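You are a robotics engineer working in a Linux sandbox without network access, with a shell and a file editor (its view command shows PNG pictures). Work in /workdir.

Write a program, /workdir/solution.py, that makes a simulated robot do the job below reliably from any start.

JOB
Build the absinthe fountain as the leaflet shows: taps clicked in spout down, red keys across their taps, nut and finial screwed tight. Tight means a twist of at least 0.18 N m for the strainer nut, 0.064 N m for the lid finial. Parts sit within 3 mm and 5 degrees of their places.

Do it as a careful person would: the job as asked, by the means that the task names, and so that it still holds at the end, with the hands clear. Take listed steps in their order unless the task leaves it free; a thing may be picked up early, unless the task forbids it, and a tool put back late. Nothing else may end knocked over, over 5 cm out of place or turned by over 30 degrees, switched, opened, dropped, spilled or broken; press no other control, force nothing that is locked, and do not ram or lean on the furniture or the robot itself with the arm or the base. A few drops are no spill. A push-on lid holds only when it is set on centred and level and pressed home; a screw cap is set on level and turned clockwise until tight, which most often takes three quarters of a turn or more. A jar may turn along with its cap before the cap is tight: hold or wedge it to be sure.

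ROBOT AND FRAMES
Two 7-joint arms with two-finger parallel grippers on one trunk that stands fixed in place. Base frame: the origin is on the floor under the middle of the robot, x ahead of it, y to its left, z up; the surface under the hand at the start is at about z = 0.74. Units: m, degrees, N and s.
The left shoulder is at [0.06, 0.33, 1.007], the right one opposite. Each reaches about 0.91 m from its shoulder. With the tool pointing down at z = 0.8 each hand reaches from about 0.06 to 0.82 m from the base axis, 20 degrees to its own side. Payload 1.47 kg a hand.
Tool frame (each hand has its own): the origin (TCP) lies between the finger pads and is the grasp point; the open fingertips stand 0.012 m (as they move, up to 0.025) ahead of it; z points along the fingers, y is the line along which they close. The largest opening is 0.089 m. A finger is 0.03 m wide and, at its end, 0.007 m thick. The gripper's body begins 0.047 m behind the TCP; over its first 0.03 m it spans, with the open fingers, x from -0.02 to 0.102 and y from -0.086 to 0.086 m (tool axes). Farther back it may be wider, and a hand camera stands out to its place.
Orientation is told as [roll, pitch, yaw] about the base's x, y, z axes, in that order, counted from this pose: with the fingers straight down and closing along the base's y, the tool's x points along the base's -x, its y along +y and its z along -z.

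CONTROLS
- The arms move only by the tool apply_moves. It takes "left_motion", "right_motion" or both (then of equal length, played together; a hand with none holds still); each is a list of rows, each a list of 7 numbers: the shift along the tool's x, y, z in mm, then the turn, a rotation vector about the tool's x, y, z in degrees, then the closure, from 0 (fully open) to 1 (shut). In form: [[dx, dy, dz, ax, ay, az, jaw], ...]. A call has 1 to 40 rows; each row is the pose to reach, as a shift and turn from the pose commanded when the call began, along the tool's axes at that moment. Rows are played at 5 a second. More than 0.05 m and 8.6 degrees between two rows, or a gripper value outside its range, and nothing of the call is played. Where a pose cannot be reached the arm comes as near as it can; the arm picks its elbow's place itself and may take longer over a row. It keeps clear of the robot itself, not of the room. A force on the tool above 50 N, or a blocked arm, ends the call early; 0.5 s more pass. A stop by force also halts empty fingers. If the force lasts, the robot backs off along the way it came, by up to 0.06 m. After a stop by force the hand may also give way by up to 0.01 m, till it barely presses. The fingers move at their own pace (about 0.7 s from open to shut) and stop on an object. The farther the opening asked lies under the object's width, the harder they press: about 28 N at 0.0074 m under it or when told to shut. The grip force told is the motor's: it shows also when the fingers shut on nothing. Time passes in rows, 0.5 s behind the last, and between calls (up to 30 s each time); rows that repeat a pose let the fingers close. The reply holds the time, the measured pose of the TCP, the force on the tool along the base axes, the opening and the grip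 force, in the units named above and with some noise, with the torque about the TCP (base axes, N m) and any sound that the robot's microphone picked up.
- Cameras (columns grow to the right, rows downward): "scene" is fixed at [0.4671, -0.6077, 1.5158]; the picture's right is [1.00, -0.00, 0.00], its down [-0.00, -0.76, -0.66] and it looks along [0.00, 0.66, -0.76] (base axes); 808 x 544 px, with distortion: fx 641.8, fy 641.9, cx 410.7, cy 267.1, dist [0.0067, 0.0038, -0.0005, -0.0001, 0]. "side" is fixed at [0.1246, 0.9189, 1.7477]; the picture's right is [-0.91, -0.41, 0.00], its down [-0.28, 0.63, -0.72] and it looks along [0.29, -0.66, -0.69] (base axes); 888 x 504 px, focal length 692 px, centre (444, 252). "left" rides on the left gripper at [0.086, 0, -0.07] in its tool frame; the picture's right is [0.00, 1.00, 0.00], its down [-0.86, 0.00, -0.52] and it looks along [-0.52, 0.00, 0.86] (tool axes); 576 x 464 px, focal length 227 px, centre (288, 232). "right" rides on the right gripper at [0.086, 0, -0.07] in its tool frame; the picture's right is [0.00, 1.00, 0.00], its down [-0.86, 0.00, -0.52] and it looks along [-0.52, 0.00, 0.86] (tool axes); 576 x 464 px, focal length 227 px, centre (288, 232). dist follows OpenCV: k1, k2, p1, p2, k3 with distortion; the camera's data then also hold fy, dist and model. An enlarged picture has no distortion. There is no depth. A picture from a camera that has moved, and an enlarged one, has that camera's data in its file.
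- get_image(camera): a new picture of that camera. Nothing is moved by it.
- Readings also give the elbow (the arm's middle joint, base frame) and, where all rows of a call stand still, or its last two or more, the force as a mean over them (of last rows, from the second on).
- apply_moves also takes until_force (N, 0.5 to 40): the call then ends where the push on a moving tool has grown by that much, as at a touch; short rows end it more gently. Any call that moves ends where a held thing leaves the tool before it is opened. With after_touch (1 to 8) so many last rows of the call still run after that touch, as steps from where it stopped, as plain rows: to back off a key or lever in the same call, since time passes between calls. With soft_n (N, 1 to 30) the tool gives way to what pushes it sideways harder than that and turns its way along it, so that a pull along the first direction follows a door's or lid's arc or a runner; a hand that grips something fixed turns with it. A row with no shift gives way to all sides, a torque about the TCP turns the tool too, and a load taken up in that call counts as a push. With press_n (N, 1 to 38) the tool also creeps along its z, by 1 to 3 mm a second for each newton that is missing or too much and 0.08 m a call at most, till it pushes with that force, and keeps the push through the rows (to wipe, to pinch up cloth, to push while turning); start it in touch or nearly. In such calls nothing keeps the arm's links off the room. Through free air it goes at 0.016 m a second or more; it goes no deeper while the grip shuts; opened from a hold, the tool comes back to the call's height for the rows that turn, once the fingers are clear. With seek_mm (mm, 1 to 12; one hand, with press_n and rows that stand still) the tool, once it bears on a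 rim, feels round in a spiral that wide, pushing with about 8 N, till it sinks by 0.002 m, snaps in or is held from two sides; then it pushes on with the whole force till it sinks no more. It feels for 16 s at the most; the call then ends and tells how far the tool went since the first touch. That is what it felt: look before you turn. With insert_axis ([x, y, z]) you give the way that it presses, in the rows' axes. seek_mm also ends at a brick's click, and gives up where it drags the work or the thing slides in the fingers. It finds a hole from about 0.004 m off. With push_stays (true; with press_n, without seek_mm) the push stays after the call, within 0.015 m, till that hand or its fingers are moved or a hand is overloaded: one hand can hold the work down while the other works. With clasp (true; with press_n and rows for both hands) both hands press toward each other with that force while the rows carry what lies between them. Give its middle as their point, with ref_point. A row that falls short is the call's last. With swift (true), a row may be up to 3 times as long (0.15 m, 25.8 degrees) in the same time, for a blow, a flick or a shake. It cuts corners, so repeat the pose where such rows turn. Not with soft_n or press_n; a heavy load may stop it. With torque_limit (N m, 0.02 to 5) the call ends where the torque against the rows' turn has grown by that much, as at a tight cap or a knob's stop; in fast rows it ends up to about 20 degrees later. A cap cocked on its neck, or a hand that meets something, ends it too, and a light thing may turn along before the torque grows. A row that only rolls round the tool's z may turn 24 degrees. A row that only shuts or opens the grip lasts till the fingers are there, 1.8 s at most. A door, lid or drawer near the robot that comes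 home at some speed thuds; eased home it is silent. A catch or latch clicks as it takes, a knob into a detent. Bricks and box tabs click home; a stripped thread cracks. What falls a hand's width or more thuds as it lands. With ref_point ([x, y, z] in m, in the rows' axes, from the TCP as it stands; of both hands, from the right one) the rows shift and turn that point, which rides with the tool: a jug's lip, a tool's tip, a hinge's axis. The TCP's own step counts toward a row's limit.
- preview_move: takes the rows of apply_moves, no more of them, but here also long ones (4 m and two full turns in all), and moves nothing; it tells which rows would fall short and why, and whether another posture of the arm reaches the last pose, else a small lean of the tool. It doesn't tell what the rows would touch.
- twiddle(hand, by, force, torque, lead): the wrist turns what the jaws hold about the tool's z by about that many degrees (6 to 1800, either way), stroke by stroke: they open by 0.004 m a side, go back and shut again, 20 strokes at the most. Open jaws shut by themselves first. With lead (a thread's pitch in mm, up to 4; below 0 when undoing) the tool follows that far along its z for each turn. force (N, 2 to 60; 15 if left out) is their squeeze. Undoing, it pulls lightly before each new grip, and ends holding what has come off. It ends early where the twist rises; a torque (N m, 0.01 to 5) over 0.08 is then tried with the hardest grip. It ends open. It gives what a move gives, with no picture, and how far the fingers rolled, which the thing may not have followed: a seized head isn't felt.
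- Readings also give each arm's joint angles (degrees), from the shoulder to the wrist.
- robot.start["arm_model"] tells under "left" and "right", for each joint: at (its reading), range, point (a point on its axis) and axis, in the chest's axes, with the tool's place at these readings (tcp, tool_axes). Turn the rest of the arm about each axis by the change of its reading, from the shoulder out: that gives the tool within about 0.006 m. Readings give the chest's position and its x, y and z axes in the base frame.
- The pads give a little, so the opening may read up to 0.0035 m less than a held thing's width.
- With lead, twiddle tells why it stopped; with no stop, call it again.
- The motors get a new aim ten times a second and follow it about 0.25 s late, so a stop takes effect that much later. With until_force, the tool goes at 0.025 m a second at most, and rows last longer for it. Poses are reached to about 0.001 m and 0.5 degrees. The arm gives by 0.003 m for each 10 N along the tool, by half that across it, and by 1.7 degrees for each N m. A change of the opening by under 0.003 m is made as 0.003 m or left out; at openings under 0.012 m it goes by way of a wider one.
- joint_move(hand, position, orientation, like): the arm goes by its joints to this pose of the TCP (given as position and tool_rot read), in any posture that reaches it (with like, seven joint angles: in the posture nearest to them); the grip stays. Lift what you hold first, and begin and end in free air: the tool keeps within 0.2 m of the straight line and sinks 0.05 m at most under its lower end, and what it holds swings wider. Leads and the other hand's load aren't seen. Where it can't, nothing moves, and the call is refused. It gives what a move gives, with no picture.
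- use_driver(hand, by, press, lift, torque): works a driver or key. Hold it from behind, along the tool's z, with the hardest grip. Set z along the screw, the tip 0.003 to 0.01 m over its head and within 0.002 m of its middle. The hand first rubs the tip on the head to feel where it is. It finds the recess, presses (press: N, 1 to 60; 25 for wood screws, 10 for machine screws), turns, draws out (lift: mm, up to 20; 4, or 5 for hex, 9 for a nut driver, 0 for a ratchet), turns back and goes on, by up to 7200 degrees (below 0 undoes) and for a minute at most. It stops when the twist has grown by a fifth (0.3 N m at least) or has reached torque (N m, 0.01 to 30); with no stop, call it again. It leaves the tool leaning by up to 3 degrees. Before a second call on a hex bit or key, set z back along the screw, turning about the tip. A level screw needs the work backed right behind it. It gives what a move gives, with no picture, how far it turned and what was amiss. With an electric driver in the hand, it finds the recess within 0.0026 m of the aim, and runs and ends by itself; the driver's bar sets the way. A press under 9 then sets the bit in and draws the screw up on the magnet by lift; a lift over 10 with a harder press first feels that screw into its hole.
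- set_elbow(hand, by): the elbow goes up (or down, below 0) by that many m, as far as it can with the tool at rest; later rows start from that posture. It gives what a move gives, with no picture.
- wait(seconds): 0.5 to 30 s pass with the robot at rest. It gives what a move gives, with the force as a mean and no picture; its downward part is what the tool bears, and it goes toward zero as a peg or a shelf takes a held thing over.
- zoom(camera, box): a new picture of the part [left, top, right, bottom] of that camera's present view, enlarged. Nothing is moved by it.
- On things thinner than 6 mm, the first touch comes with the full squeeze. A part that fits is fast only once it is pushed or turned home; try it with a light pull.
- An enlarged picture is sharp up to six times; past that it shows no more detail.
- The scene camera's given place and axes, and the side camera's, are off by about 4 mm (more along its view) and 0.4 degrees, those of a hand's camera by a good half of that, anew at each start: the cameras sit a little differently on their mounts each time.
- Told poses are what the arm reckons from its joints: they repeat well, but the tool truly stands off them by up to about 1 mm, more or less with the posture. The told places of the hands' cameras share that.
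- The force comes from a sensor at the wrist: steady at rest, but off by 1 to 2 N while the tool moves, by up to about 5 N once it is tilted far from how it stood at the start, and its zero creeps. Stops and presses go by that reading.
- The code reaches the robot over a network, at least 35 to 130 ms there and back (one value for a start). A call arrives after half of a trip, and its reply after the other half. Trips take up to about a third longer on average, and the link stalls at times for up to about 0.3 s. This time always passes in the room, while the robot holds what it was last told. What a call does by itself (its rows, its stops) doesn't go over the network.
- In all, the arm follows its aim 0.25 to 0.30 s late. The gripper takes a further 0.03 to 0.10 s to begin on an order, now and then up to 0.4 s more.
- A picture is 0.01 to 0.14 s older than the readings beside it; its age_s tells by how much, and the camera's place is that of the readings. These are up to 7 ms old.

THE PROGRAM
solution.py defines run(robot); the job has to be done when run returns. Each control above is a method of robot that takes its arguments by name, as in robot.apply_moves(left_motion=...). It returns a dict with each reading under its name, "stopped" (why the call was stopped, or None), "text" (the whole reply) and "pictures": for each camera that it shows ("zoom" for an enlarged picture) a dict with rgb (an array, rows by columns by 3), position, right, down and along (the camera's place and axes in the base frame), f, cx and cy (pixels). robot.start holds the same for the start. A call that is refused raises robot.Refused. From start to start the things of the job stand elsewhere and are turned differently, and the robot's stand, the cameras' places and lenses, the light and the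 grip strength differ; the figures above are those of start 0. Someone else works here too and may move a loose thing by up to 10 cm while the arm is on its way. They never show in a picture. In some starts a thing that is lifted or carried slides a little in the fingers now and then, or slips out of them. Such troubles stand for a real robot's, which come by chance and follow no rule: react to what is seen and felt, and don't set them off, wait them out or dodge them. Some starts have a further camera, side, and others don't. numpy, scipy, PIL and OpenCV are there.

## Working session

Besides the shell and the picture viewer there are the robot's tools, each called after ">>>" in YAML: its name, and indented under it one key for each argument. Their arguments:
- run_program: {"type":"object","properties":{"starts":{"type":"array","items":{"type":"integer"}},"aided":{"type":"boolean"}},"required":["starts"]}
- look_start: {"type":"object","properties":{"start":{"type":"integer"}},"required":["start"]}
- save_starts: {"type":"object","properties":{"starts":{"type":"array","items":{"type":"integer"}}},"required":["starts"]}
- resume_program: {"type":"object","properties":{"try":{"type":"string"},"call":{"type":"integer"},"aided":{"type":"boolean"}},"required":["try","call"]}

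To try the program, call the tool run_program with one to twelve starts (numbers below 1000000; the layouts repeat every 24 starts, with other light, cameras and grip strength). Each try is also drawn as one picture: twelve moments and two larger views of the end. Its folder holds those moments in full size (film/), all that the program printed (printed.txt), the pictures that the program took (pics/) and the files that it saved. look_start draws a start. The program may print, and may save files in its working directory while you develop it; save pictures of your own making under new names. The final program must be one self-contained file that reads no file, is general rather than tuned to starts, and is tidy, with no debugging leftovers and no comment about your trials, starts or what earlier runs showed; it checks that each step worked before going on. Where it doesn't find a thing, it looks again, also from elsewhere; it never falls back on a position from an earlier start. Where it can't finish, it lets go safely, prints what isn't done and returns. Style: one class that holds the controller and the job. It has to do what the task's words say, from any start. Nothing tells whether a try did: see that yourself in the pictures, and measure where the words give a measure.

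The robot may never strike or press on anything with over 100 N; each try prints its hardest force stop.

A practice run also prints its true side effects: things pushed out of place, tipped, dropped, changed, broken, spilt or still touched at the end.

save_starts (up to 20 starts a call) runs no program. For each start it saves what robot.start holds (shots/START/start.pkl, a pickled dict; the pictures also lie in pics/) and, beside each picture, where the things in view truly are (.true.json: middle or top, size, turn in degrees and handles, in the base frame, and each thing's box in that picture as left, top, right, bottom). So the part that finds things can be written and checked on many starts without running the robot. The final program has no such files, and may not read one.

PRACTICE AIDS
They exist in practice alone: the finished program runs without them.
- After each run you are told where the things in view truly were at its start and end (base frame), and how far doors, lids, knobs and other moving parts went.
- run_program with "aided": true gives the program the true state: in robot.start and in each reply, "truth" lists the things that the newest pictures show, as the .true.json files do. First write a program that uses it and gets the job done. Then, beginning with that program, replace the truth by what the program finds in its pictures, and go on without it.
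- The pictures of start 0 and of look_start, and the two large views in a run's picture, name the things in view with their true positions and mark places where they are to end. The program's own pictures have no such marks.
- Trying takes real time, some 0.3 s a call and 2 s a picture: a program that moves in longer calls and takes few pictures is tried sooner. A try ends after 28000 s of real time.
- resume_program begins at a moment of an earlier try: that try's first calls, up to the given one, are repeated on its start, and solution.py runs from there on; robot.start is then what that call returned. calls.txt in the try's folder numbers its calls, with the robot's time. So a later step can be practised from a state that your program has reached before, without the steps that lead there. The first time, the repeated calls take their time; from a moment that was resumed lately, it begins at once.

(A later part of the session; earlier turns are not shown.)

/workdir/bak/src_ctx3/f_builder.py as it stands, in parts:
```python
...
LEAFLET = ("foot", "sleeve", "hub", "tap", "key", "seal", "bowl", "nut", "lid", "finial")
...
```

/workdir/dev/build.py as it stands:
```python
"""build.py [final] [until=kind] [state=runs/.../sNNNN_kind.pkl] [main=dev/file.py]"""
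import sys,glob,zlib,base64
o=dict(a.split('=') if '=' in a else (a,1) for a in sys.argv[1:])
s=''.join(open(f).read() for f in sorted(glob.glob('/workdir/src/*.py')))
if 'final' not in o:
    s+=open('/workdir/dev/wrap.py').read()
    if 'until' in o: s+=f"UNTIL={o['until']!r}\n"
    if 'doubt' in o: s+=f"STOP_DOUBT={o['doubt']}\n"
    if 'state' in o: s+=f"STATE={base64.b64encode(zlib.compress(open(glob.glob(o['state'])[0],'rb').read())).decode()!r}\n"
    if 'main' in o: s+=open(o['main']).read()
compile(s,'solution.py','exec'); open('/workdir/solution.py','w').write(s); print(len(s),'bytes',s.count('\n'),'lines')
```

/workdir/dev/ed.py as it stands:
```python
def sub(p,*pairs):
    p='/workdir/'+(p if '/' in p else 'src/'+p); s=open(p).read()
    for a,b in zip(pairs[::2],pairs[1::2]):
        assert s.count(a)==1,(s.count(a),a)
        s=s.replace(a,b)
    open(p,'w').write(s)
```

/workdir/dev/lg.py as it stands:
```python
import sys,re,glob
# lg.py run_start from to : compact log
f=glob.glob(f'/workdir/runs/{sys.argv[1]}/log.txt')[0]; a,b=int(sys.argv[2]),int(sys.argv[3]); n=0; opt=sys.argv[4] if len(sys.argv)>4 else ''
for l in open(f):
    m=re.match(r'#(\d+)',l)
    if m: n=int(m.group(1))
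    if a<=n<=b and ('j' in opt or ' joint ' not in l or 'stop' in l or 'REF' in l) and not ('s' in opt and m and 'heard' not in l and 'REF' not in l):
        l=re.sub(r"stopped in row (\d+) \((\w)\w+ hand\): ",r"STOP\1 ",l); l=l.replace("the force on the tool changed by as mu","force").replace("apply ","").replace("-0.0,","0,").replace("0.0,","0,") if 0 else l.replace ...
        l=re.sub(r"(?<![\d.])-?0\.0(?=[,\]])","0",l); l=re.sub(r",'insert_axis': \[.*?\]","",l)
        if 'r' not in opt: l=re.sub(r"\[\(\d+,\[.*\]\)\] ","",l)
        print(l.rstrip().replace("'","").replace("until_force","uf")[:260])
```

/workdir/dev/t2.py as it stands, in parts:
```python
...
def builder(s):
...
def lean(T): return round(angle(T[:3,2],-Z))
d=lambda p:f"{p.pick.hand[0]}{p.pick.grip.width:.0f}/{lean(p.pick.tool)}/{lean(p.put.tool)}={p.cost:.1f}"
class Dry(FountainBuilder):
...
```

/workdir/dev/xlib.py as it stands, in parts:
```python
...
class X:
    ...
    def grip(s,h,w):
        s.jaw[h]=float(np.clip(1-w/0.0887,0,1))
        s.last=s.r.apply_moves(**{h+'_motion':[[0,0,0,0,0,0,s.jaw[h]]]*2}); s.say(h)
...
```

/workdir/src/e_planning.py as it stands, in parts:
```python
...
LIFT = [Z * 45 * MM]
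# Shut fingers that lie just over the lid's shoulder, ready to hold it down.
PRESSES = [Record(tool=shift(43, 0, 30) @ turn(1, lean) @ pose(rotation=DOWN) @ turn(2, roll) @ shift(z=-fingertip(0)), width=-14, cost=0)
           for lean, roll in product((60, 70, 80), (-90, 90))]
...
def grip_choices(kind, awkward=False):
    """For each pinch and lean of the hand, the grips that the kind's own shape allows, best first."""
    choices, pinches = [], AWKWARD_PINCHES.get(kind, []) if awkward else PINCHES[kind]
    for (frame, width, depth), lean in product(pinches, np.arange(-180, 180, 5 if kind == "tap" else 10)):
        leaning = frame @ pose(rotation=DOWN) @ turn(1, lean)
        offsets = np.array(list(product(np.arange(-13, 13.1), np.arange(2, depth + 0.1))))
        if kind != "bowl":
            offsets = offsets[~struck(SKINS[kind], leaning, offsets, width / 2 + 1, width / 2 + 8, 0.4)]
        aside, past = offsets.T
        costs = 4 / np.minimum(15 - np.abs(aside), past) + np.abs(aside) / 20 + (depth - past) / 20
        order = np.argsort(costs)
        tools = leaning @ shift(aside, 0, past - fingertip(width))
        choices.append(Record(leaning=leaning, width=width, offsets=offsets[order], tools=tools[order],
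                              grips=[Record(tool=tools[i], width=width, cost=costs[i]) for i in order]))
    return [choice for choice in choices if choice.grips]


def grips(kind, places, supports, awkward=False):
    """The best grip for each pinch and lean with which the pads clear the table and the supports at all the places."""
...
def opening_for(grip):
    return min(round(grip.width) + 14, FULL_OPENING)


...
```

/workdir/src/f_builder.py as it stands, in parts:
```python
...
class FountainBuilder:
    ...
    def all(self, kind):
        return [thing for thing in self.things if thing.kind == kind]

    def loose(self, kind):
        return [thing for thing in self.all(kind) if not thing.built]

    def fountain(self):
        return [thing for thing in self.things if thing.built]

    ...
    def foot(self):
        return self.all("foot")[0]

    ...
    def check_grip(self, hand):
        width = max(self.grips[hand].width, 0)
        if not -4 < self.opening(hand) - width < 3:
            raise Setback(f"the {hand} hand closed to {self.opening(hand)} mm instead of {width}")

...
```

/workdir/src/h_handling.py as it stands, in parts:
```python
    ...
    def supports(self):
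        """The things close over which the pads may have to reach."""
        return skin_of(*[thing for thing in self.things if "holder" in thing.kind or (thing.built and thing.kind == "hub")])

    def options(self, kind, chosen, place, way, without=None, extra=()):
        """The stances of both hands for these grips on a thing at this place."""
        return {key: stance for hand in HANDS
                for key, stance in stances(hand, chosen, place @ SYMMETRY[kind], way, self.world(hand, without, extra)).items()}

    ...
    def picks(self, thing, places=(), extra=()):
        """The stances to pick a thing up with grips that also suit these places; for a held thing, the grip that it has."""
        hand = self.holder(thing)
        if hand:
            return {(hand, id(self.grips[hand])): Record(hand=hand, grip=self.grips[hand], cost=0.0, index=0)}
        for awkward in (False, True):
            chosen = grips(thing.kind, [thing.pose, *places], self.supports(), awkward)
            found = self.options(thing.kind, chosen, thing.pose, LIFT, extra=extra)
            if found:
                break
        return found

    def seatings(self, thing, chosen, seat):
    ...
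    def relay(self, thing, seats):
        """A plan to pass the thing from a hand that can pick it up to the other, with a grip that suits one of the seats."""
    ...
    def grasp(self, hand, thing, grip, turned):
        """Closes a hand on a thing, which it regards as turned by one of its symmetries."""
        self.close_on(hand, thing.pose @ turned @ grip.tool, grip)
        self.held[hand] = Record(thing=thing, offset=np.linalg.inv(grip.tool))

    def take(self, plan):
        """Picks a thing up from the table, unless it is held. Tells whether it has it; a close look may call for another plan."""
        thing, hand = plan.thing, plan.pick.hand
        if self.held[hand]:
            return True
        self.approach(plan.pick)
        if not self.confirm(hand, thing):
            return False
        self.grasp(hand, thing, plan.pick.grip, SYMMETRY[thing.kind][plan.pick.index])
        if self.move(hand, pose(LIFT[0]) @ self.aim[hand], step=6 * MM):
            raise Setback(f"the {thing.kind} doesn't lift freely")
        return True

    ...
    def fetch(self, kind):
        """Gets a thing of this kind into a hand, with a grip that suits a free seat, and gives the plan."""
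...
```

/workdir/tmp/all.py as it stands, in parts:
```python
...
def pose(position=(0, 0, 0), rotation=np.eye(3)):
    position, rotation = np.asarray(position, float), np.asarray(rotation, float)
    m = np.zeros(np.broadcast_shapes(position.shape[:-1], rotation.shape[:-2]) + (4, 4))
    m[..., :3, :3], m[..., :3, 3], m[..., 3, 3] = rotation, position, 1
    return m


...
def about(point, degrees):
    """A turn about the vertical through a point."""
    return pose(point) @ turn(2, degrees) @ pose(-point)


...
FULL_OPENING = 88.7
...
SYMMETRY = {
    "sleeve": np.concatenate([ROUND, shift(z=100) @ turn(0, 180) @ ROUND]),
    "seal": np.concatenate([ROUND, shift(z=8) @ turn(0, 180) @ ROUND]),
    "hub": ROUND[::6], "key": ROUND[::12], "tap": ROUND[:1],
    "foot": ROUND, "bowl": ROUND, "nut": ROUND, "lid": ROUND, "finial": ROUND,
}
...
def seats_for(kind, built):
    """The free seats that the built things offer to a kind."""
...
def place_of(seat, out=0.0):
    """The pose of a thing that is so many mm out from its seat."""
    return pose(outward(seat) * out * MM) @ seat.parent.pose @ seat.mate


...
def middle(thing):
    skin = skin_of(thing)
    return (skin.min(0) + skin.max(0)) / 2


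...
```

View /workdir/tmp/a.png

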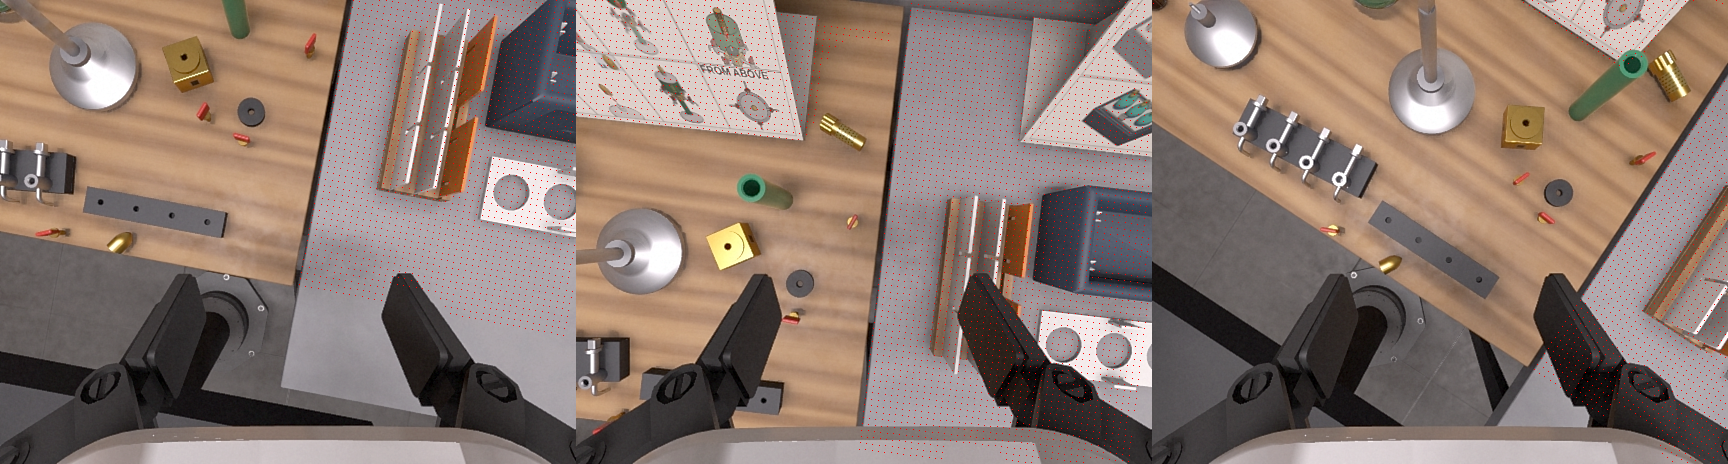

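```bash
cd /workdir/dev; python3 - <<'EOF'
from ed import sub
sub('e_planning.py','width=-14, cost=0)','width=0, spare=0, cost=0)',
'Record(tool=tools[i], width=width, cost=costs[i])','Record(tool=tools[i], width=width, spare=14, cost=costs[i])',
'min(round(grip.width) + 14, FULL_OPENING)','min(round(grip.width) + grip.spare, FULL_OPENING)')
sub('f_builder.py','width = max(self.grips[hand].width, 0)','width = self.grips[hand].width')
sub('h_handling.py','''        for awkward in (False, True):
            chosen = grips(thing.kind, [thing.pose, *places], self.supports(), awkward)
            found = self.options(thing.kind, chosen, thing.pose, LIFT, extra=extra)
            if found:
                break
        return found
''','''        for awkward, askew in ((False, 0), (True, 0), (False, 35), (False, -35)):
            chosen = grips(thing.kind, [thing.pose, *places], self.supports(), awkward)
            if askew:
                chosen = [Record(**{**vars(grip), "spare": 44}) for grip in chosen]
            place = about(middle(thing), askew) @ thing.pose
            found = self.options(thing.kind, chosen, place, LIFT, extra=extra)
            for stance in found.values():
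                stance.turned = np.linalg.inv(thing.pose) @ place @ SYMMETRY[thing.kind][stance.index]
            if found:
                break
        return found
''','''        """The stances to pick a thing up with grips that also suit these places; for a held thing, the grip that it has."""''',
'''        """The stances to pick a thing up with grips that also suit these places; for a held thing, the grip that it has.

        Where there is no other way, the pads come wide and askew, and turn the thing as they close.
        """''',
"cost=0.0, index=0)}","cost=0.0)}",
"SYMMETRY[thing.kind][plan.pick.index])","plan.pick.turned)",
'''which it regards as turned by one of its symmetries."""''','''which it regards as turned so."""''')
EOF
cat > y.py <<'EOF'
from t2 import *
Dry.hand_over=lambda self,t,seats: (self.out.append('relay?'+str(bool(p:=self.relay(t,seats)))),False)[1]
for s,k in ((7,'nut'),):
    b=builder(s); b.foot.pose=pose(b.foot.pose[:3,3]); b.foot.built=True; b.out=[]
    for kk in LEAFLET:
        if kk==k: break
        for t,x in zip(b.loose(kk),seats_for(kk,b.fountain())): t.pose=place_of(x); t.built=True
    t=b.all(k)[0]
    f=lambda P:[f"{p.hand[0]}{p.grip.width:.0f}/{lean(p.tool)}={p.cost+p.grip.cost:.1f}" for p in sorted(P.values(),key=lambda p:p.cost+p.grip.cost)[:6]]
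    print(f(b.picks(t)))
    t0=time.time()
    try: p=b.fetch(k); print(d(p))
    except Setback as e: print(e)
    print(b.out,time.time()-t0)
EOF
OMP_NUM_THREADS=1 python3 y.py
```

```text
['r22/32=4.4']
l26/20/20=2.6
['relay?True', '[nut r22/32/32=5.9 up0 [ 0.55 -0.12]]', 'relay?True', '[nut l22/2/2=4.0 up0 [ 0.58 -0.07]]', '[nut r26/38/50=7.1 up1 [ 0.58 -0.1 ]]'] 57.41645336151123
```

```bash
cd /workdir && python3 dev/build.py doubt=1.5 && wc -l solution.py src/* && python3 -m py_compile solution.py && echo ok
```

```text
108182 bytes 2144 lines
  2144 solution.py
   251 src/a_geometry.py
   126 src/b_robot.py
   150 src/c_parts.py
   145 src/d_vision.py
   213 src/d_wide.py
   228 src/e_planning.py
   189 src/f_builder.py
   197 src/g_looking.py
   248 src/h_handling.py
   167 src/i_seating.py
   148 src/j_job.py
  4206 total
ok
```

```bash
cd /workdir && cat src/j_job.py
```

```text
    # ------------------------------------------------------------ screwing

    def plan_turning(self, thing):
        """The stance that gives the longest strokes on a screwed part; for the finial, the other hand holds the lid down."""
        place, parent, found = place_of(thing.seat), thing.seat.parent, []
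        chosen = grips(thing.kind, [place], self.supports())
        for hand in HANDS:
            other, steady = OTHER[hand], None
            if parent.kind == "lid":
                sides = pose(parent.pose[:3, 3], rot(2, SIDE[other] * np.array([75, 90, 105, 120])))
                steady = easiest(stances(other, PRESSES, sides, [], self.world(other)).values())
                if not steady:
                    continue
            world = self.world(hand, thing, swept(steady) if steady else ())
            for stance in stances(hand, chosen, place @ ROUND, [Z * 10 * MM], world).values():
                stance.steady, stance.arc = steady, arc(hand, stance.joints[0], place[:3, 3], gripper(opening_for(stance.grip)), world)
                stance.cost += 400 / (stance.arc.first - stance.arc.last + 1) + (steady.cost if steady else 0) + self.doubt * self.random.random()
                stance.joints = np.vstack([stance.joints, stance.arc.postures[::2]])
                found.append(stance)
        best = easiest(found)
        if not best or best.arc.first - best.arc.last < 30:
            raise Setback(f"no hand has room to turn the {thing.kind}")
        return best

    def hold_down(self, stance, tool):
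        """Lays shut fingers on the lid and keeps them pressed there."""
        hand = stance.hand
        self.approach(stance)
        self.set_jaws(hand, 0)
        self.grips[hand] = stance.grip
        self.move(hand, tool, step=5 * MM, until_force=5)
        if not self.move(hand, shift(z=-15) @ tool, step=1.5 * MM, until_force=3):
            raise Setback("the lid isn't felt")
        self.press(hand, [self.aim[hand]] * 5, 8, push_stays=True)

    def turn_tight(self, stance, thing):
        """Turns a gripped part clockwise, stroke by stroke, and from where it resists in small steps till it is tight."""
        hand, swing, opening = stance.hand, stance.arc, opening_for(stance.grip)
        pitch, tight = THREADS[thing.kind]
        tool, centre = self.aim[hand], thing.pose[:3, 3]
        at, turned, felt = 0.0, 0.0, []
        while turned < 12 * 360 and len(felt) < 25:
            back = [self.aim[hand]] * 2 + swung(tool, centre, at, swing.first, 22)
            self.play({hand: [(row, opening) for row in back + back[-1:] * 2] + [(back[-1], 0)] * 2}, swift=True)
            self.check_grip(hand)
            left = (thing.pose - place_of(thing.seat))[2, 3] / MM
            lower = shift(z=-np.clip(left, 0, pitch * (swing.first - swing.last) / 360))
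            tool, thing.pose = lower @ tool, lower @ thing.pose
            resists = self.play({hand: swung(tool, centre, swing.first, swing.last, 7)}, torque_limit=0.08)
            at = heading(self.aim[hand][:3, :3] @ tool[0, :3])
            turned += swing.first - at
            if resists and at - 4 >= swing.last:
                self.set_jaws(hand, opening)
                zero = self.twist(hand, centre)
                self.set_jaws(hand, 0)
                while at - 4 >= swing.last and len(felt) < 25:
                    self.play({hand: swung(tool, centre, at, at - 4, 7)})
                    at, twist = at - 4, self.twist(hand, centre) - zero
                    if twist < 0.035:
                        break
                    felt.append(twist)
                    if twist > 1.35 * tight + 0.01 or (len(felt) > 3 and min(felt[-4:]) > 1.1 * tight):
                        self.report(f"the {thing.kind} is tight at {twist:.3f} N m")
                        return
        raise Setback(f"the {thing.kind} doesn't get tight")

    def tighten(self, thing):
        """Screws a part home that sits on its stud."""
        stance = self.plan_turning(thing)
        planned = place_of(thing.seat)[:3, 3]
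        self.approach(stance)
        self.inspect(thing, stance)
        if stance.steady:
            self.hold_down(stance.steady, pose(place_of(thing.seat)[:3, 3] - planned) @ stance.steady.tool)
        else:
            self.park(OTHER[stance.hand])
        self.close_on(stance.hand, pose(thing.pose[:3, 3] - planned) @ stance.tool, stance.grip)
        self.turn_tight(stance, thing)
        for hand in (stance.hand, OTHER[stance.hand]):
            self.release(hand)
        self.approve(thing, stance)

    # ------------------------------------------------------------ the job

    def undone(self):
        """The kinds of which a part is still to be fitted, in the leaflet's order."""
        return [kind for kind in LEAFLET if sum(thing.done for thing in self.all(kind)) < COUNT.get(kind, 1)]

    def free_hands(self, keep=None):
        """Lets go of what is fixed, and sets down what is carried unless it is of the kind to keep."""
        for hand in HANDS:
            if not self.held[hand]:
                self.release(hand)
        for hold in list(self.held.values()):
            if hold and hold.thing.kind != keep:
                self.make_way()
                if not self.set_down(hold.thing):
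                    raise Setback(f"there is no place to set the {hold.thing.kind} down")

    def step(self, kind):
        """Does the next thing that this kind needs."""
        unfinished = [thing for thing in self.all(kind) if thing.built and not thing.done]
        if not self.surveyed and not any(self.held.values()):
            self.survey()
            self.read_foot()
            self.surveyed = True
        elif not unfinished:
            if len(self.fountain()) <= 3 and self.doubt < 1.5 and not any(self.held.values()):
                self.make_room()
            self.put_on(kind)
        else:
            self.make_way()
            (self.tighten if kind in THREADS else self.reseat)(unfinished[0])

    def build(self):
        """Works through the leaflet. After a setback it looks afresh and tries otherwise, till its patience with a part is spent."""
        setbacks = Counter()
        while self.undone():
            kind = self.undone()[0]
            part = kind, sum(thing.done for thing in self.things)
            if setbacks[part] >= 7:
                break
            self.doubt = 0.5 * setbacks[part]
            try:
                self.free_hands(keep=kind if setbacks[part] % 3 else None)
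                self.step(kind)
            except Setback as setback:
                self.report(setback)
                setbacks[part] += 1
                self.surveyed = False

    def stand_clear(self):
        """Frees and parks the hands, and tells how the job stands."""
        for action in (self.free_hands, self.free_hands, self.make_way):
            try:
                action()
            except Setback as setback:
                self.report(setback)
        self.report("not done: " + ", ".join(self.undone()) if self.undone() else "the fountain is built")


def run(robot):
    builder = FountainBuilder(robot)
    try:
        builder.build()
    finally:
        builder.stand_clear()
```

>>> run_program:
  starts: [1,6,8,11]

```text
start 1: the program ran to its end; ended at 674 s after 380 calls; force stops 0; side effects: none; picture: runs/042_start1/film.png
truly, at the start (base frame, m): stem sleeve middle [0.758, -0.152, 0.79], turned -146.0 degrees; tap hub middle [0.515, -0.19, 0.755], turned 87.0 degrees; tap key middle [0.365, -0.269, 0.756], turned -74.0 degrees; tap key middle [0.474, -0.392, 0.756], turned -118.0 degrees; tap key middle [0.525, -0.257, 0.756], turned 75.0 degrees; tap key middle [0.661, -0.167, 0.756], turned -70.0 degrees; bowl seal middle [0.572, -0.321, 0.744], turned 132.0 degrees; fountain bowl middle [0.625, 0.091, 0.782], turned 80.0 degrees; fountain lid middle [0.631, 0.269, 0.765], turned 161.0 degrees; drip tap middle [0.418, 0.15, 0.761], turned -89.0 degrees; drip tap middle [0.419, 0.098, 0.761], turned -89.0 degrees; drip tap middle [0.419, 0.046, 0.761], turned -89.0 degrees; drip tap middle [0.42, -0.006, 0.761], turned -89.0 degrees; strainer nut middle [0.768, -0.081, 0.752], turned 64.0 degrees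; lid finial middle [0.684, -0.259, 0.751], turned -122.0 degrees; tap holder middle [0.425, 0.072, 0.748], turned -89.0 degrees
truly, at the end (base frame, m): stem sleeve middle [0.62, -0.06, 0.83], turned -133.0 degrees; tap hub middle [0.621, -0.059, 0.913], turned 179.0 degrees; tap key middle [0.365, -0.269, 0.756], turned -74.0 degrees; tap key middle [0.474, -0.392, 0.756], turned -118.0 degrees; tap key middle [0.525, -0.257, 0.756], turned 75.0 degrees; tap key middle [0.661, -0.167, 0.756], turned -70.0 degrees; bowl seal middle [0.572, -0.321, 0.744], turned 132.0 degrees; fountain bowl middle [0.625, 0.091, 0.782], turned 80.0 degrees; fountain lid middle [0.631, 0.269, 0.765], turned 161.0 degrees; drip tap middle [0.418, 0.15, 0.761], turned -89.0 degrees; drip tap middle [0.419, 0.098, 0.761], turned -89.0 degrees; drip tap middle [0.419, 0.046, 0.761], turned -89.0 degrees; drip tap middle [0.42, -0.006, 0.761], turned -89.0 degrees; strainer nut middle [0.486, 0.271, 0.752], turned 157.0 degrees; lid finial middle [0.684, -0.259, 0.751], turned -122.0 degrees; carrying post middle [0.42, 0.385, 0.825], turned 90.0 degrees
292 s: the sleeve is in place
486 s: the hub stops 25 mm short of its seat
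576 s: the hub sits 22.0 mm and 2.5 degrees out of its place
674 s: no hand can get at the hub
calls 380 real 817 cpu 186

start 6: the program ran to its end; ended at 1080 s after 556 calls; force stops 0; side effects: none; picture: runs/042_start6/film.png
truly, at the start (base frame, m): stem sleeve middle [0.59, -0.311, 0.79], turned 42.0 degrees; tap hub middle [0.655, 0.103, 0.755], turned 155.0 degrees; tap key middle [0.787, -0.214, 0.756], turned -76.0 degrees; tap key middle [0.808, -0.323, 0.756], turned 28.0 degrees; tap key middle [0.526, -0.314, 0.762], turned 166.0 degrees; tap key middle [0.847, -0.221, 0.756], turned -85.0 degrees; bowl seal middle [0.605, -0.133, 0.744], turned 141.0 degrees; fountain bowl middle [0.813, 0.167, 0.782], turned -122.0 degrees; fountain lid middle [0.65, 0.278, 0.765], turned -98.0 degrees; drip tap middle [0.516, 0.16, 0.761], turned -81.0 degrees; drip tap middle [0.524, 0.108, 0.761], turned -81.0 degrees; drip tap middle [0.533, 0.057, 0.761], turned -81.0 degrees; drip tap middle [0.541, 0.006, 0.761], turned -81.0 degrees; strainer nut middle [0.678, -0.211, 0.752], turned 159.0 degrees; lid finial middle [0.68, -0.266, 0.751], turned 140.0 degrees; key holder middle [0.529, -0.233, 0.748], turned -92.0 degrees
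truly, at the end (base frame, m): stem sleeve middle [0.687, -0.065, 0.83], turned 60.0 degrees; tap hub middle [0.687, -0.063, 0.913], turned -90.0 degrees; tap key middle [0.787, -0.214, 0.756], turned -76.0 degrees; tap key middle [0.808, -0.323, 0.756], turned 28.0 degrees; tap key middle [0.526, -0.314, 0.762], turned 166.0 degrees; tap key middle [0.847, -0.221, 0.756], turned -85.0 degrees; bowl seal middle [0.605, -0.133, 0.744], turned 141.0 degrees; fountain bowl middle [0.813, 0.167, 0.782], turned -122.0 degrees; fountain lid middle [0.65, 0.278, 0.765], turned -98.0 degrees; drip tap middle [0.516, 0.16, 0.761], turned -81.0 degrees; drip tap middle [0.524, 0.108, 0.761], turned -81.0 degrees; drip tap middle [0.533, 0.057, 0.761], turned -81.0 degrees; drip tap middle [0.541, 0.006, 0.761], turned -81.0 degrees; strainer nut middle [0.678, -0.211, 0.752], turned 159.0 degrees; lid finial middle [0.68, -0.266, 0.751], turned 140.0 degrees; carrying post middle [0.52, 0.385, 0.825], turned 90.0 degrees
267 s: the sleeve can't be lined up
336 s: the right hand was caught as it drew back
612 s: the sleeve is in place
820 s: the hub sits 22.1 mm and 3.1 degrees out of its place
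988 s: no hand can get at the hub
1080 s: no hand can get at the hub
calls 556 real 1270 cpu 505

start 8: the program ran to its end; ended at 621 s after 341 calls; force stops 0; side effects: none; picture: runs/042_start8/film.png
truly, at the start (base frame, m): stem sleeve middle [0.637, -0.027, 0.79], turned -6.0 degrees; tap hub middle [0.635, -0.116, 0.755], turned 0.0 degrees; tap key middle [0.525, -0.083, 0.756], turned 171.0 degrees; tap key middle [0.693, -0.236, 0.756], turned -102.0 degrees; tap key middle [0.68, -0.191, 0.756], turned -71.0 degrees; tap key middle [0.496, 0.086, 0.756], turned 32.0 degrees; bowl seal middle [0.879, -0.082, 0.744], turned -26.0 degrees; fountain bowl middle [0.684, 0.292, 0.782], turned -163.0 degrees; fountain lid middle [0.546, 0.247, 0.765], turned 94.0 degrees; drip tap middle [0.414, 0.322, 0.761], turned -91.0 degrees; drip tap middle [0.413, 0.27, 0.761], turned -91.0 degrees; drip tap middle [0.412, 0.218, 0.761], turned -91.0 degrees; drip tap middle [0.411, 0.166, 0.761], turned -91.0 degrees; strainer nut middle [0.742, 0.045, 0.752], turned -99.0 degrees; lid finial middle [0.707, -0.096, 0.751], turned 118.0 degrees; tap holder middle [0.418, 0.244, 0.748], turned -91.0 degrees
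truly, at the end (base frame, m): stem sleeve middle [0.621, 0.091, 0.83], turned 2.0 degrees; tap hub middle [0.622, 0.09, 0.913], turned 1.0 degrees; tap key middle [0.525, -0.083, 0.756], turned 171.0 degrees; tap key middle [0.693, -0.236, 0.756], turned -102.0 degrees; tap key middle [0.68, -0.191, 0.756], turned -71.0 degrees; tap key middle [0.496, 0.086, 0.756], turned 32.0 degrees; bowl seal middle [0.879, -0.082, 0.744], turned -26.0 degrees; fountain bowl middle [0.684, 0.292, 0.782], turned -163.0 degrees; fountain lid middle [0.546, 0.247, 0.765], turned 94.0 degrees; drip tap middle [0.414, 0.322, 0.761], turned -91.0 degrees; drip tap middle [0.413, 0.27, 0.761], turned -91.0 degrees; drip tap middle [0.412, 0.218, 0.761], turned -91.0 degrees; drip tap middle [0.411, 0.166, 0.761], turned -91.0 degrees; strainer nut middle [0.742, 0.045, 0.752], turned -99.0 degrees; lid finial middle [0.707, -0.096, 0.751], turned 118.0 degrees; carrying post middle [0.42, 0.535, 0.825], turned 90.0 degrees
223 s: the sleeve is in place
440 s: the hub sits 21.9 mm and 0.9 degrees out of its place
529 s: no hand can get at the hub
621 s: no hand can get at the hub
calls 341 real 688 cpu 168

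start 11: the program ran to its end; ended at 520 s after 308 calls; force stops 0; side effects: none; picture: runs/042_start11/film.png
truly, at the start (base frame, m): stem sleeve middle [0.724, -0.057, 0.79], turned 130.0 degrees; tap hub middle [0.605, 0.018, 0.755], turned -93.0 degrees; tap key middle [0.586, -0.134, 0.756], turned -35.0 degrees; tap key middle [0.856, 0.015, 0.756], turned -76.0 degrees; tap key middle [0.638, -0.051, 0.756], turned -58.0 degrees; tap key middle [0.589, -0.091, 0.756], turned -122.0 degrees; bowl seal middle [0.59, -0.207, 0.744], turned -68.0 degrees; fountain bowl middle [0.815, 0.344, 0.782], turned 33.0 degrees; fountain lid middle [0.671, 0.283, 0.765], turned 94.0 degrees; drip tap middle [0.517, 0.28, 0.761], turned -87.0 degrees; drip tap middle [0.52, 0.228, 0.761], turned -87.0 degrees; drip tap middle [0.523, 0.176, 0.761], turned -87.0 degrees; drip tap middle [0.526, 0.124, 0.761], turned -87.0 degrees; strainer nut middle [0.795, -0.148, 0.752], turned 115.0 degrees; lid finial middle [0.685, -0.141, 0.751], turned -2.0 degrees; tap holder middle [0.527, 0.202, 0.748], turned -87.0 degrees
truly, at the end (base frame, m): stem sleeve middle [0.72, 0.09, 0.83], turned 148.0 degrees; tap hub middle [0.721, 0.091, 0.913], turned 87.0 degrees; tap key middle [0.586, -0.134, 0.756], turned -35.0 degrees; tap key middle [0.503, -0.208, 0.756], turned -60.0 degrees; tap key middle [0.638, -0.051, 0.756], turned -58.0 degrees; tap key middle [0.589, -0.091, 0.756], turned -122.0 degrees; bowl seal middle [0.59, -0.207, 0.744], turned -68.0 degrees; fountain bowl middle [0.815, 0.344, 0.782], turned 33.0 degrees; fountain lid middle [0.671, 0.283, 0.765], turned 94.0 degrees; drip tap middle [0.517, 0.28, 0.761], turned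 -87.0 degrees; drip tap middle [0.52, 0.228, 0.761], turned -87.0 degrees; drip tap middle [0.523, 0.176, 0.761], turned -87.0 degrees; drip tap middle [0.526, 0.124, 0.761], turned -87.0 degrees; strainer nut middle [0.795, -0.148, 0.752], turned 115.0 degrees; lid finial middle [0.685, -0.141, 0.751], turned -2.0 degrees; fountain foot middle [0.72, 0.09, 0.837], turned -90.0 degrees
265 s: the sleeve is in place
326 s: no way for the left arm
350 s: no way for the right arm
520 s: the hub sits 21.9 mm and 2.7 degrees out of its place
calls 308 real 618 cpu 127
```

```bash
cd /workdir && cat src/i_seating.py
```

```text
    # ------------------------------------------------------------ seating

    def seat_pose(self, plan, out=0.0):
        """The tool pose that has the held thing so many mm out from its seat."""
        return place_of(plan.seat, out) @ SYMMETRY[plan.thing.kind][plan.put.index] @ np.linalg.inv(self.held[plan.put.hand].offset)

    def short(self, plan):
        """How many mm the held thing is short of its seat."""
        return (self.tool(plan.put.hand) - self.seat_pose(plan))[:3, 3] @ outward(plan.seat) / MM

    def meeting(self, thing, parent):
        """The points of a thing and of its parent that lie near each other, and the parent's solids there."""
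        own, theirs = skin_of(thing), skin_of(parent)
        gaps = cKDTree(own).query(theirs)[0]
        theirs = theirs[gaps < gaps.min() + 45 * MM]
        gaps = cKDTree(theirs).query(own)[0]
        near = distance(solids_of(parent), theirs).min(1) < 3 * MM
        return own[gaps < gaps.min() + 30 * MM], theirs, SHAPES[parent.kind][near]

    def line_up(self, plan):
        """Brings the held thing before its seat and corrects it by what the cameras see."""
        hand, seat, thing = plan.put.hand, plan.seat, plan.thing
        parent, hold = seat.parent, self.held[hand]
        self.move(hand, self.seat_pose(plan, seat.hover + 2), step=5 * MM, until_force=4)
        for _ in range(3):
            own, theirs, solids = self.meeting(thing, parent)
            views = self.look_round(plan.put, [(thing, own), (parent, theirs)], np.vstack([skin_of(thing), theirs]), 2)
            carried = self.carried(hand)
            fixed = make_body(solids, parent.pose, (1.5, 1.5, 0.6), (0, 0, 2), pivot=np.zeros(3))
            self.measure(views, [thing, parent], [fixed, carried])
            if min(carried.quality, fixed.quality) < 0.35:
                raise Setback(f"the {thing.kind} and the {parent.kind} aren't seen as they should be")
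            hold.offset = np.linalg.inv(self.tool(hand)) @ carried.pose
            self.relocate(parent, fixed.pose)
            goal = self.seat_pose(plan, seat.hover)
            d, r = difference(carried.pose, goal @ hold.offset)
            self.move(hand, goal, step=4 * MM, swing=3)
            if np.linalg.norm(d) < 6 * MM and np.linalg.norm(r) < 5:
                return
        raise Setback(f"the {thing.kind} can't be lined up")

    def feed(self, plan, force, slack=3.5, out=-3.0):
        """Moves the held thing in till it meets this force. If that is over slack mm short of its seat, tries a little to each side."""
        hand, hold = plan.put.hand, self.held[plan.put.hand]
        across = np.linalg.svd(outward(plan.seat)[None])[2][1:]
        rings = np.vstack([np.zeros(3), circle(0.9 * MM, 0, MM), circle(1.8 * MM, 0, 1.1 * MM)])
        least, steps = np.inf, []
        while True:
            self.move(hand, self.seat_pose(plan, out), step=2 * MM, until_force=force)
            short = self.short(plan)
            if short <= slack:
                return
            if short < least - 2.5:
                least, steps = short, list(np.diff(rings[:, :2], axis=0) @ across)
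            if not steps:
                raise Setback(f"the {plan.thing.kind} stops {short:.0f} mm short of its seat")
            back = self.seat_pose(plan, short + 2.5)
            hold.offset = pose(-steps.pop(0) @ back[:3, :3]) @ hold.offset
            self.play({hand: [back, self.seat_pose(plan, short + 2.5)]})

    def draw_back(self, plan):
        """Draws the held thing back from its seat with no more than a light pull. Tells whether it came."""
        hand, seat = plan.put.hand, plan.seat
        for _ in range(2):
            left = seat.hover - self.short(plan)
            if left < 2 or not self.move(hand, pose(outward(seat) * left * MM) @ self.aim[hand], step=1.5 * MM, until_force=4):
                self.move(hand, pose(Z * seat.rise * MM) @ self.seat_pose(plan, seat.hover), step=5 * MM)
                return True
        return False

    def click_in(self, plan):
        """Pushes a tap into its socket till it snaps, while the other hand holds the stem against the push."""
        hand, backing, out = plan.put.hand, plan.backing, outward(plan.seat)
        other, snaps = backing.hand, self.snaps
        self.feed(plan, 3, 8, 5)
        self.approach(backing)
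        stud = skin_of(self.foot)
        body = make_body(SHAPES["foot"], self.foot.pose, (2, 2, 0.6), 0)
        self.measure([self.picture(other, stud[stud[:, 2] > TABLE + 0.16])], [self.foot], [body])
        self.close_on(other, pose(body.pose[:3, 3], backing.place[:3, :3]) @ backing.grip.tool, backing.grip)
        start, zero = self.tool(hand), {h: self.force(h) for h in HANDS}
        for _ in range(40):
            push, brace = (self.force(h) - zero[h] for h in (hand, other))
            if self.snaps > snaps or push @ out > 44:
                break
            step = np.interp(push @ out, (25, 35), (1.5, 0.7)) * MM * out
            drift = (start - self.tool(hand))[:3, 3]
            steps = {hand: 0.7 * (drift - out * (drift @ out)) - step, other: 0.2 * MM * (0.86 * push + brace) + 0.7 * step * (push @ out > 2)}
            if self.play({h: [pose(steps[h]) @ self.aim[h]] * 2 for h in HANDS}):
                break
        self.relax(*HANDS)
        self.release(other)
        if self.snaps == snaps:
            raise Setback("the tap doesn't click")

    def press(self, hand, rows, force, **options):
        """Plays rows while the hand pushes straight down."""
        self.play({hand: rows}, press_n=force, insert_axis=(-self.aim[hand][2, :3]).tolist(), **options)

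    def start_thread(self, plan):
        """Sets a screwed part on its stud and turns it back and then forward under a light push, so that the thread takes."""
        hand, thing = plan.put.hand, plan.thing
        self.feed(plan, 4, 13)
        touch = self.short(plan)
        self.park(OTHER[hand])
        centre = thing.pose[:3, 3]
        swing = arc(hand, self.joints(hand), centre, gripper(self.opening(hand)), self.world(hand))
        for degrees in (swing.first, swing.last - swing.first):
            self.press(hand, swung(self.aim[hand], centre, 0, degrees, 7), 4)
        hold = self.held[hand]
        hold.offset = np.linalg.inv(self.tool(hand)) @ pose(thing.pose[:3, 3], place_of(plan.seat)[:3, :3])
        plan.put.index = 0
        if touch - self.short(plan) < 3 and self.draw_back(plan):
            raise Setback(f"the {thing.kind}'s thread doesn't take")

    def let_be(self, plan):
        """Lets go of a thing on the fountain."""
        thing = plan.thing
        thing.seat, thing.index, thing.built = plan.seat, plan.put.index, True
        self.release(plan.put.hand)

    def approve(self, thing, stance):
        """Checks by eye that a thing sits in its place, and counts it as done."""
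        gap, askew = self.inspect(thing, stance)
        if gap > 3 or askew > (4.5 if self.doubt else 3):
            raise Setback(f"the {thing.kind} sits {gap:.1f} mm and {askew:.1f} degrees out of its place")
        thing.pose, thing.done = place_of(thing.seat) @ SYMMETRY[thing.kind][thing.index], True
        self.report(f"the {thing.kind} is in place")

    def put_on(self, kind):
        """Brings a part of this kind from the table to its seat."""
        plan = self.fetch(kind)
        hand = plan.put.hand
        self.travel(hand, plan.put.joints[-1])
        try:
            self.line_up(plan)
            if kind == "tap":
                self.click_in(plan)
            elif kind in THREADS:
                self.start_thread(plan)
            else:
                self.feed(plan, 6)
        except Setback:
            self.release(OTHER[hand])
            if not self.held[hand] or self.draw_back(plan):
                raise
        self.let_be(plan)
        if kind not in THREADS:
            self.approve(plan.thing, plan.put)

    def reseat(self, thing):
        """Looks again at a part that seems out of its place, and sets it right if it is."""
        put = easiest(self.seatings(thing, grips(thing.kind, [thing.pose], self.supports()), thing.seat).values())
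        if not put:
            raise Setback(f"no hand can get at the {thing.kind}")
        plan = Record(thing=thing, seat=thing.seat, put=put)
        self.approach(put)
        gap, askew = self.inspect(thing, put)
        if gap > 2 or askew > 2.5:
            self.grasp(put.hand, thing, put.grip, np.linalg.inv(SYMMETRY[thing.kind][thing.index]) @ SYMMETRY[thing.kind][put.index])
            try:
                self.move(put.hand, self.seat_pose(plan, self.short(plan)), step=2 * MM, swing=2, until_force=8)
                self.feed(plan, 8)
            finally:
                self.let_be(plan)
        self.approve(thing, put)
```

```bash
cd /workdir && python3 dev/lg.py 042_start8 0 400 s | cut -c1-220 | head -90
```

```text
== step sleeve at call 0 clock 0.0 real 0 cpu 1
   survey foot(621,89,0;0.59) bowl(687,292,0;0.39) lid(548,247,0;0.71) sleeve(638,-28,0;0.59) hub(635,-117,180;0.48) nut(738,10,88;0.57) key(526,-83,0;0.59) key(497,86,0;0.56) key(680,-191,0;0.49) key(694,-236,0;0.47) fi
   m0044_01_foot q=0.51/507 d=[0.3,-0.4,0.1] r=[0,0,4.2]
   m0044_02_foot q=0.54/499 d=[0.1,-0.1,0.6] r=[0,0,12.3]
   m0044_03_foot q=0.62/512 d=[0.2,-0.3,0.3] r=[0,0,7.7]
   m0044_04_foot q=0.63/510 d=[0.3,-0.4,0.1] r=[0,0,-6.7]
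   m0044_05_foot q=0.63/513 d=[0.3,-0.4,0.1] r=[0,0,-20.9]
   m0044_06_foot q=0.62/510 d=[-0.2,0.4,1.3] r=[0,0,-36.7]
== step sleeve at call 44 clock 83.0 real 119 cpu 39
== take sleeve at [ 0.638 -0.028  0.738] w=31.6 right lean 50 cost 1.4 -> right lean 50 cost 1.2
   m0084_07_sleeve q=0.68/276 d=[0.5,0.9,0.6] r=[0,0,0]
   m0104_08_sleeve q=0.68/356 d=[-0.2,0.8,3.0] r=[0,0,-0.7] q=0.78/338 d=[-0.8,-0.6,1.3] r=[-0.3,-0.1,0.5]
   m0116_09_foot q=0.66/881 d=[0.2,1.1,-1.3] r=[0,0,0.2] q=0.74/434 d=[0.2,0.8,-2.8] r=[-0.4,0.3,-0.8]
   inspect sleeve [ 0.2  0.1 -0.6] [ 0.4 -0.3 -1. ]
== #116 223s the sleeve is in place
== step hub at call 116 clock 223.1 real 251 cpu 73
== take hub at [ 0.635 -0.117  0.767] w=54 right lean 50 cost 2.3 -> right lean 40 cost 1.6 STOPOVER
   m0156_10_hub q=0.89/214 d=[0.8,-0.1,-1.6] r=[0,0,-0.3]
   m0156_11_hub q=0.73/405 d=[1.3,0.4,-0.4] r=[0,0,-0.2]
   m0170_12_hub q=0.75/317 d=[0.1,-0.7,-0.2] r=[-1.4,-1.7,1.5]
== take hub at [ 0.607 -0.107  0.767] w=54 right lean 40 cost 1.7 -> right lean 50 cost 1.5
   m0185_13_hub q=0.50/362 d=[-0.8,2.7,-0.7] r=[0,0,-0.9]
   m0207_14_hub q=0.68/269 d=[0.6,-1.2,-0.3] r=[0,0,1.2] q=0.64/553 d=[3.9,-0.3,-3.0] r=[-0.1,0.1,-0.6]
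   m0256_15_foot q=0.72/262 d=[1.2,0.7,0.9] r=[0,0,0.3] q=0.59/674 d=[1.7,1.7,-5.0] r=[0.2,1.2,0.4]
   inspect hub [ 0.7 -0.2 21.9] [-0.   0.9  0. ]
== #256 440s SETBACK the hub sits 21.9 mm and 0.9 degrees out of its place
== step hub at call 256 clock 439.9 real 519 cpu 103
   survey foot(621,89,0;0.59) bowl(686,291,0;0.45) lid(548,247,0;0.67) nut(737,10,88;0.62) key(526,-83,0;0.59) key(680,-191,0;0.56) key(497,85,0;0.54) key(694,-236,0;0.51) finial(725,-95,100;0.61) tap holder(420,244,0;0.
   m0294_16_foot q=0.59/989 d=[1.8,0.7,-1.9] r=[0,0,29.7]
   m0294_17_foot q=0.58/988 d=[1.3,0.8,-1.5] r=[0,0,14.8]
   m0294_18_foot q=0.58/988 d=[1.3,0.8,-1.5] r=[0,0,-0.1]
   m0294_19_foot q=0.58/988 d=[1.2,0.8,-1.5] r=[0,0,-15.1]
   m0294_20_foot q=0.59/989 d=[1.6,0.7,-1.7] r=[0,0,-30.2]
   m0294_21_foot q=0.38/1045 d=[0.1,1.1,-0.5] r=[0,0,-7.8]
== step hub at call 294 clock 510.7 real 588 cpu 132
== #299 529s SETBACK no hand can get at the hub
== step hub at call 299 clock 529.4 real 597 cpu 132
   survey foot(620,89,0;0.59) bowl(686,292,0;0.51) lid(547,247,0;0.71) nut(738,10,88;0.59) key(498,85,0;0.53) key(693,-236,0;0.52) key(680,-190,0;0.52) key(526,-83,0;0.49) finial(725,-94,100;0.58) tap holder(419,245,0;0.
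   m0336_22_foot q=0.62/876 d=[2.1,0.8,1.0] r=[0,0,30.4]
   m0336_23_foot q=0.62/873 d=[2.3,0.8,0.9] r=[0,0,15.3]
   m0336_24_foot q=0.62/874 d=[2.3,0.8,0.9] r=[0,0,0.4]
   m0336_25_foot q=0.62/871 d=[2.1,0.8,1.0] r=[0,0,-14.5]
   m0336_26_foot q=0.62/875 d=[2.1,0.8,1.0] r=[0,0,-29.6]
   m0336_27_foot q=0.42/1047 d=[2.7,1.0,0.5] r=[0,0,-6.2]
== step hub at call 336 clock 600.2 real 676 cpu 168
== #341 621s SETBACK no hand can get at the hub
== step hub at call 341 clock 621.1 real 688 cpu 168
```

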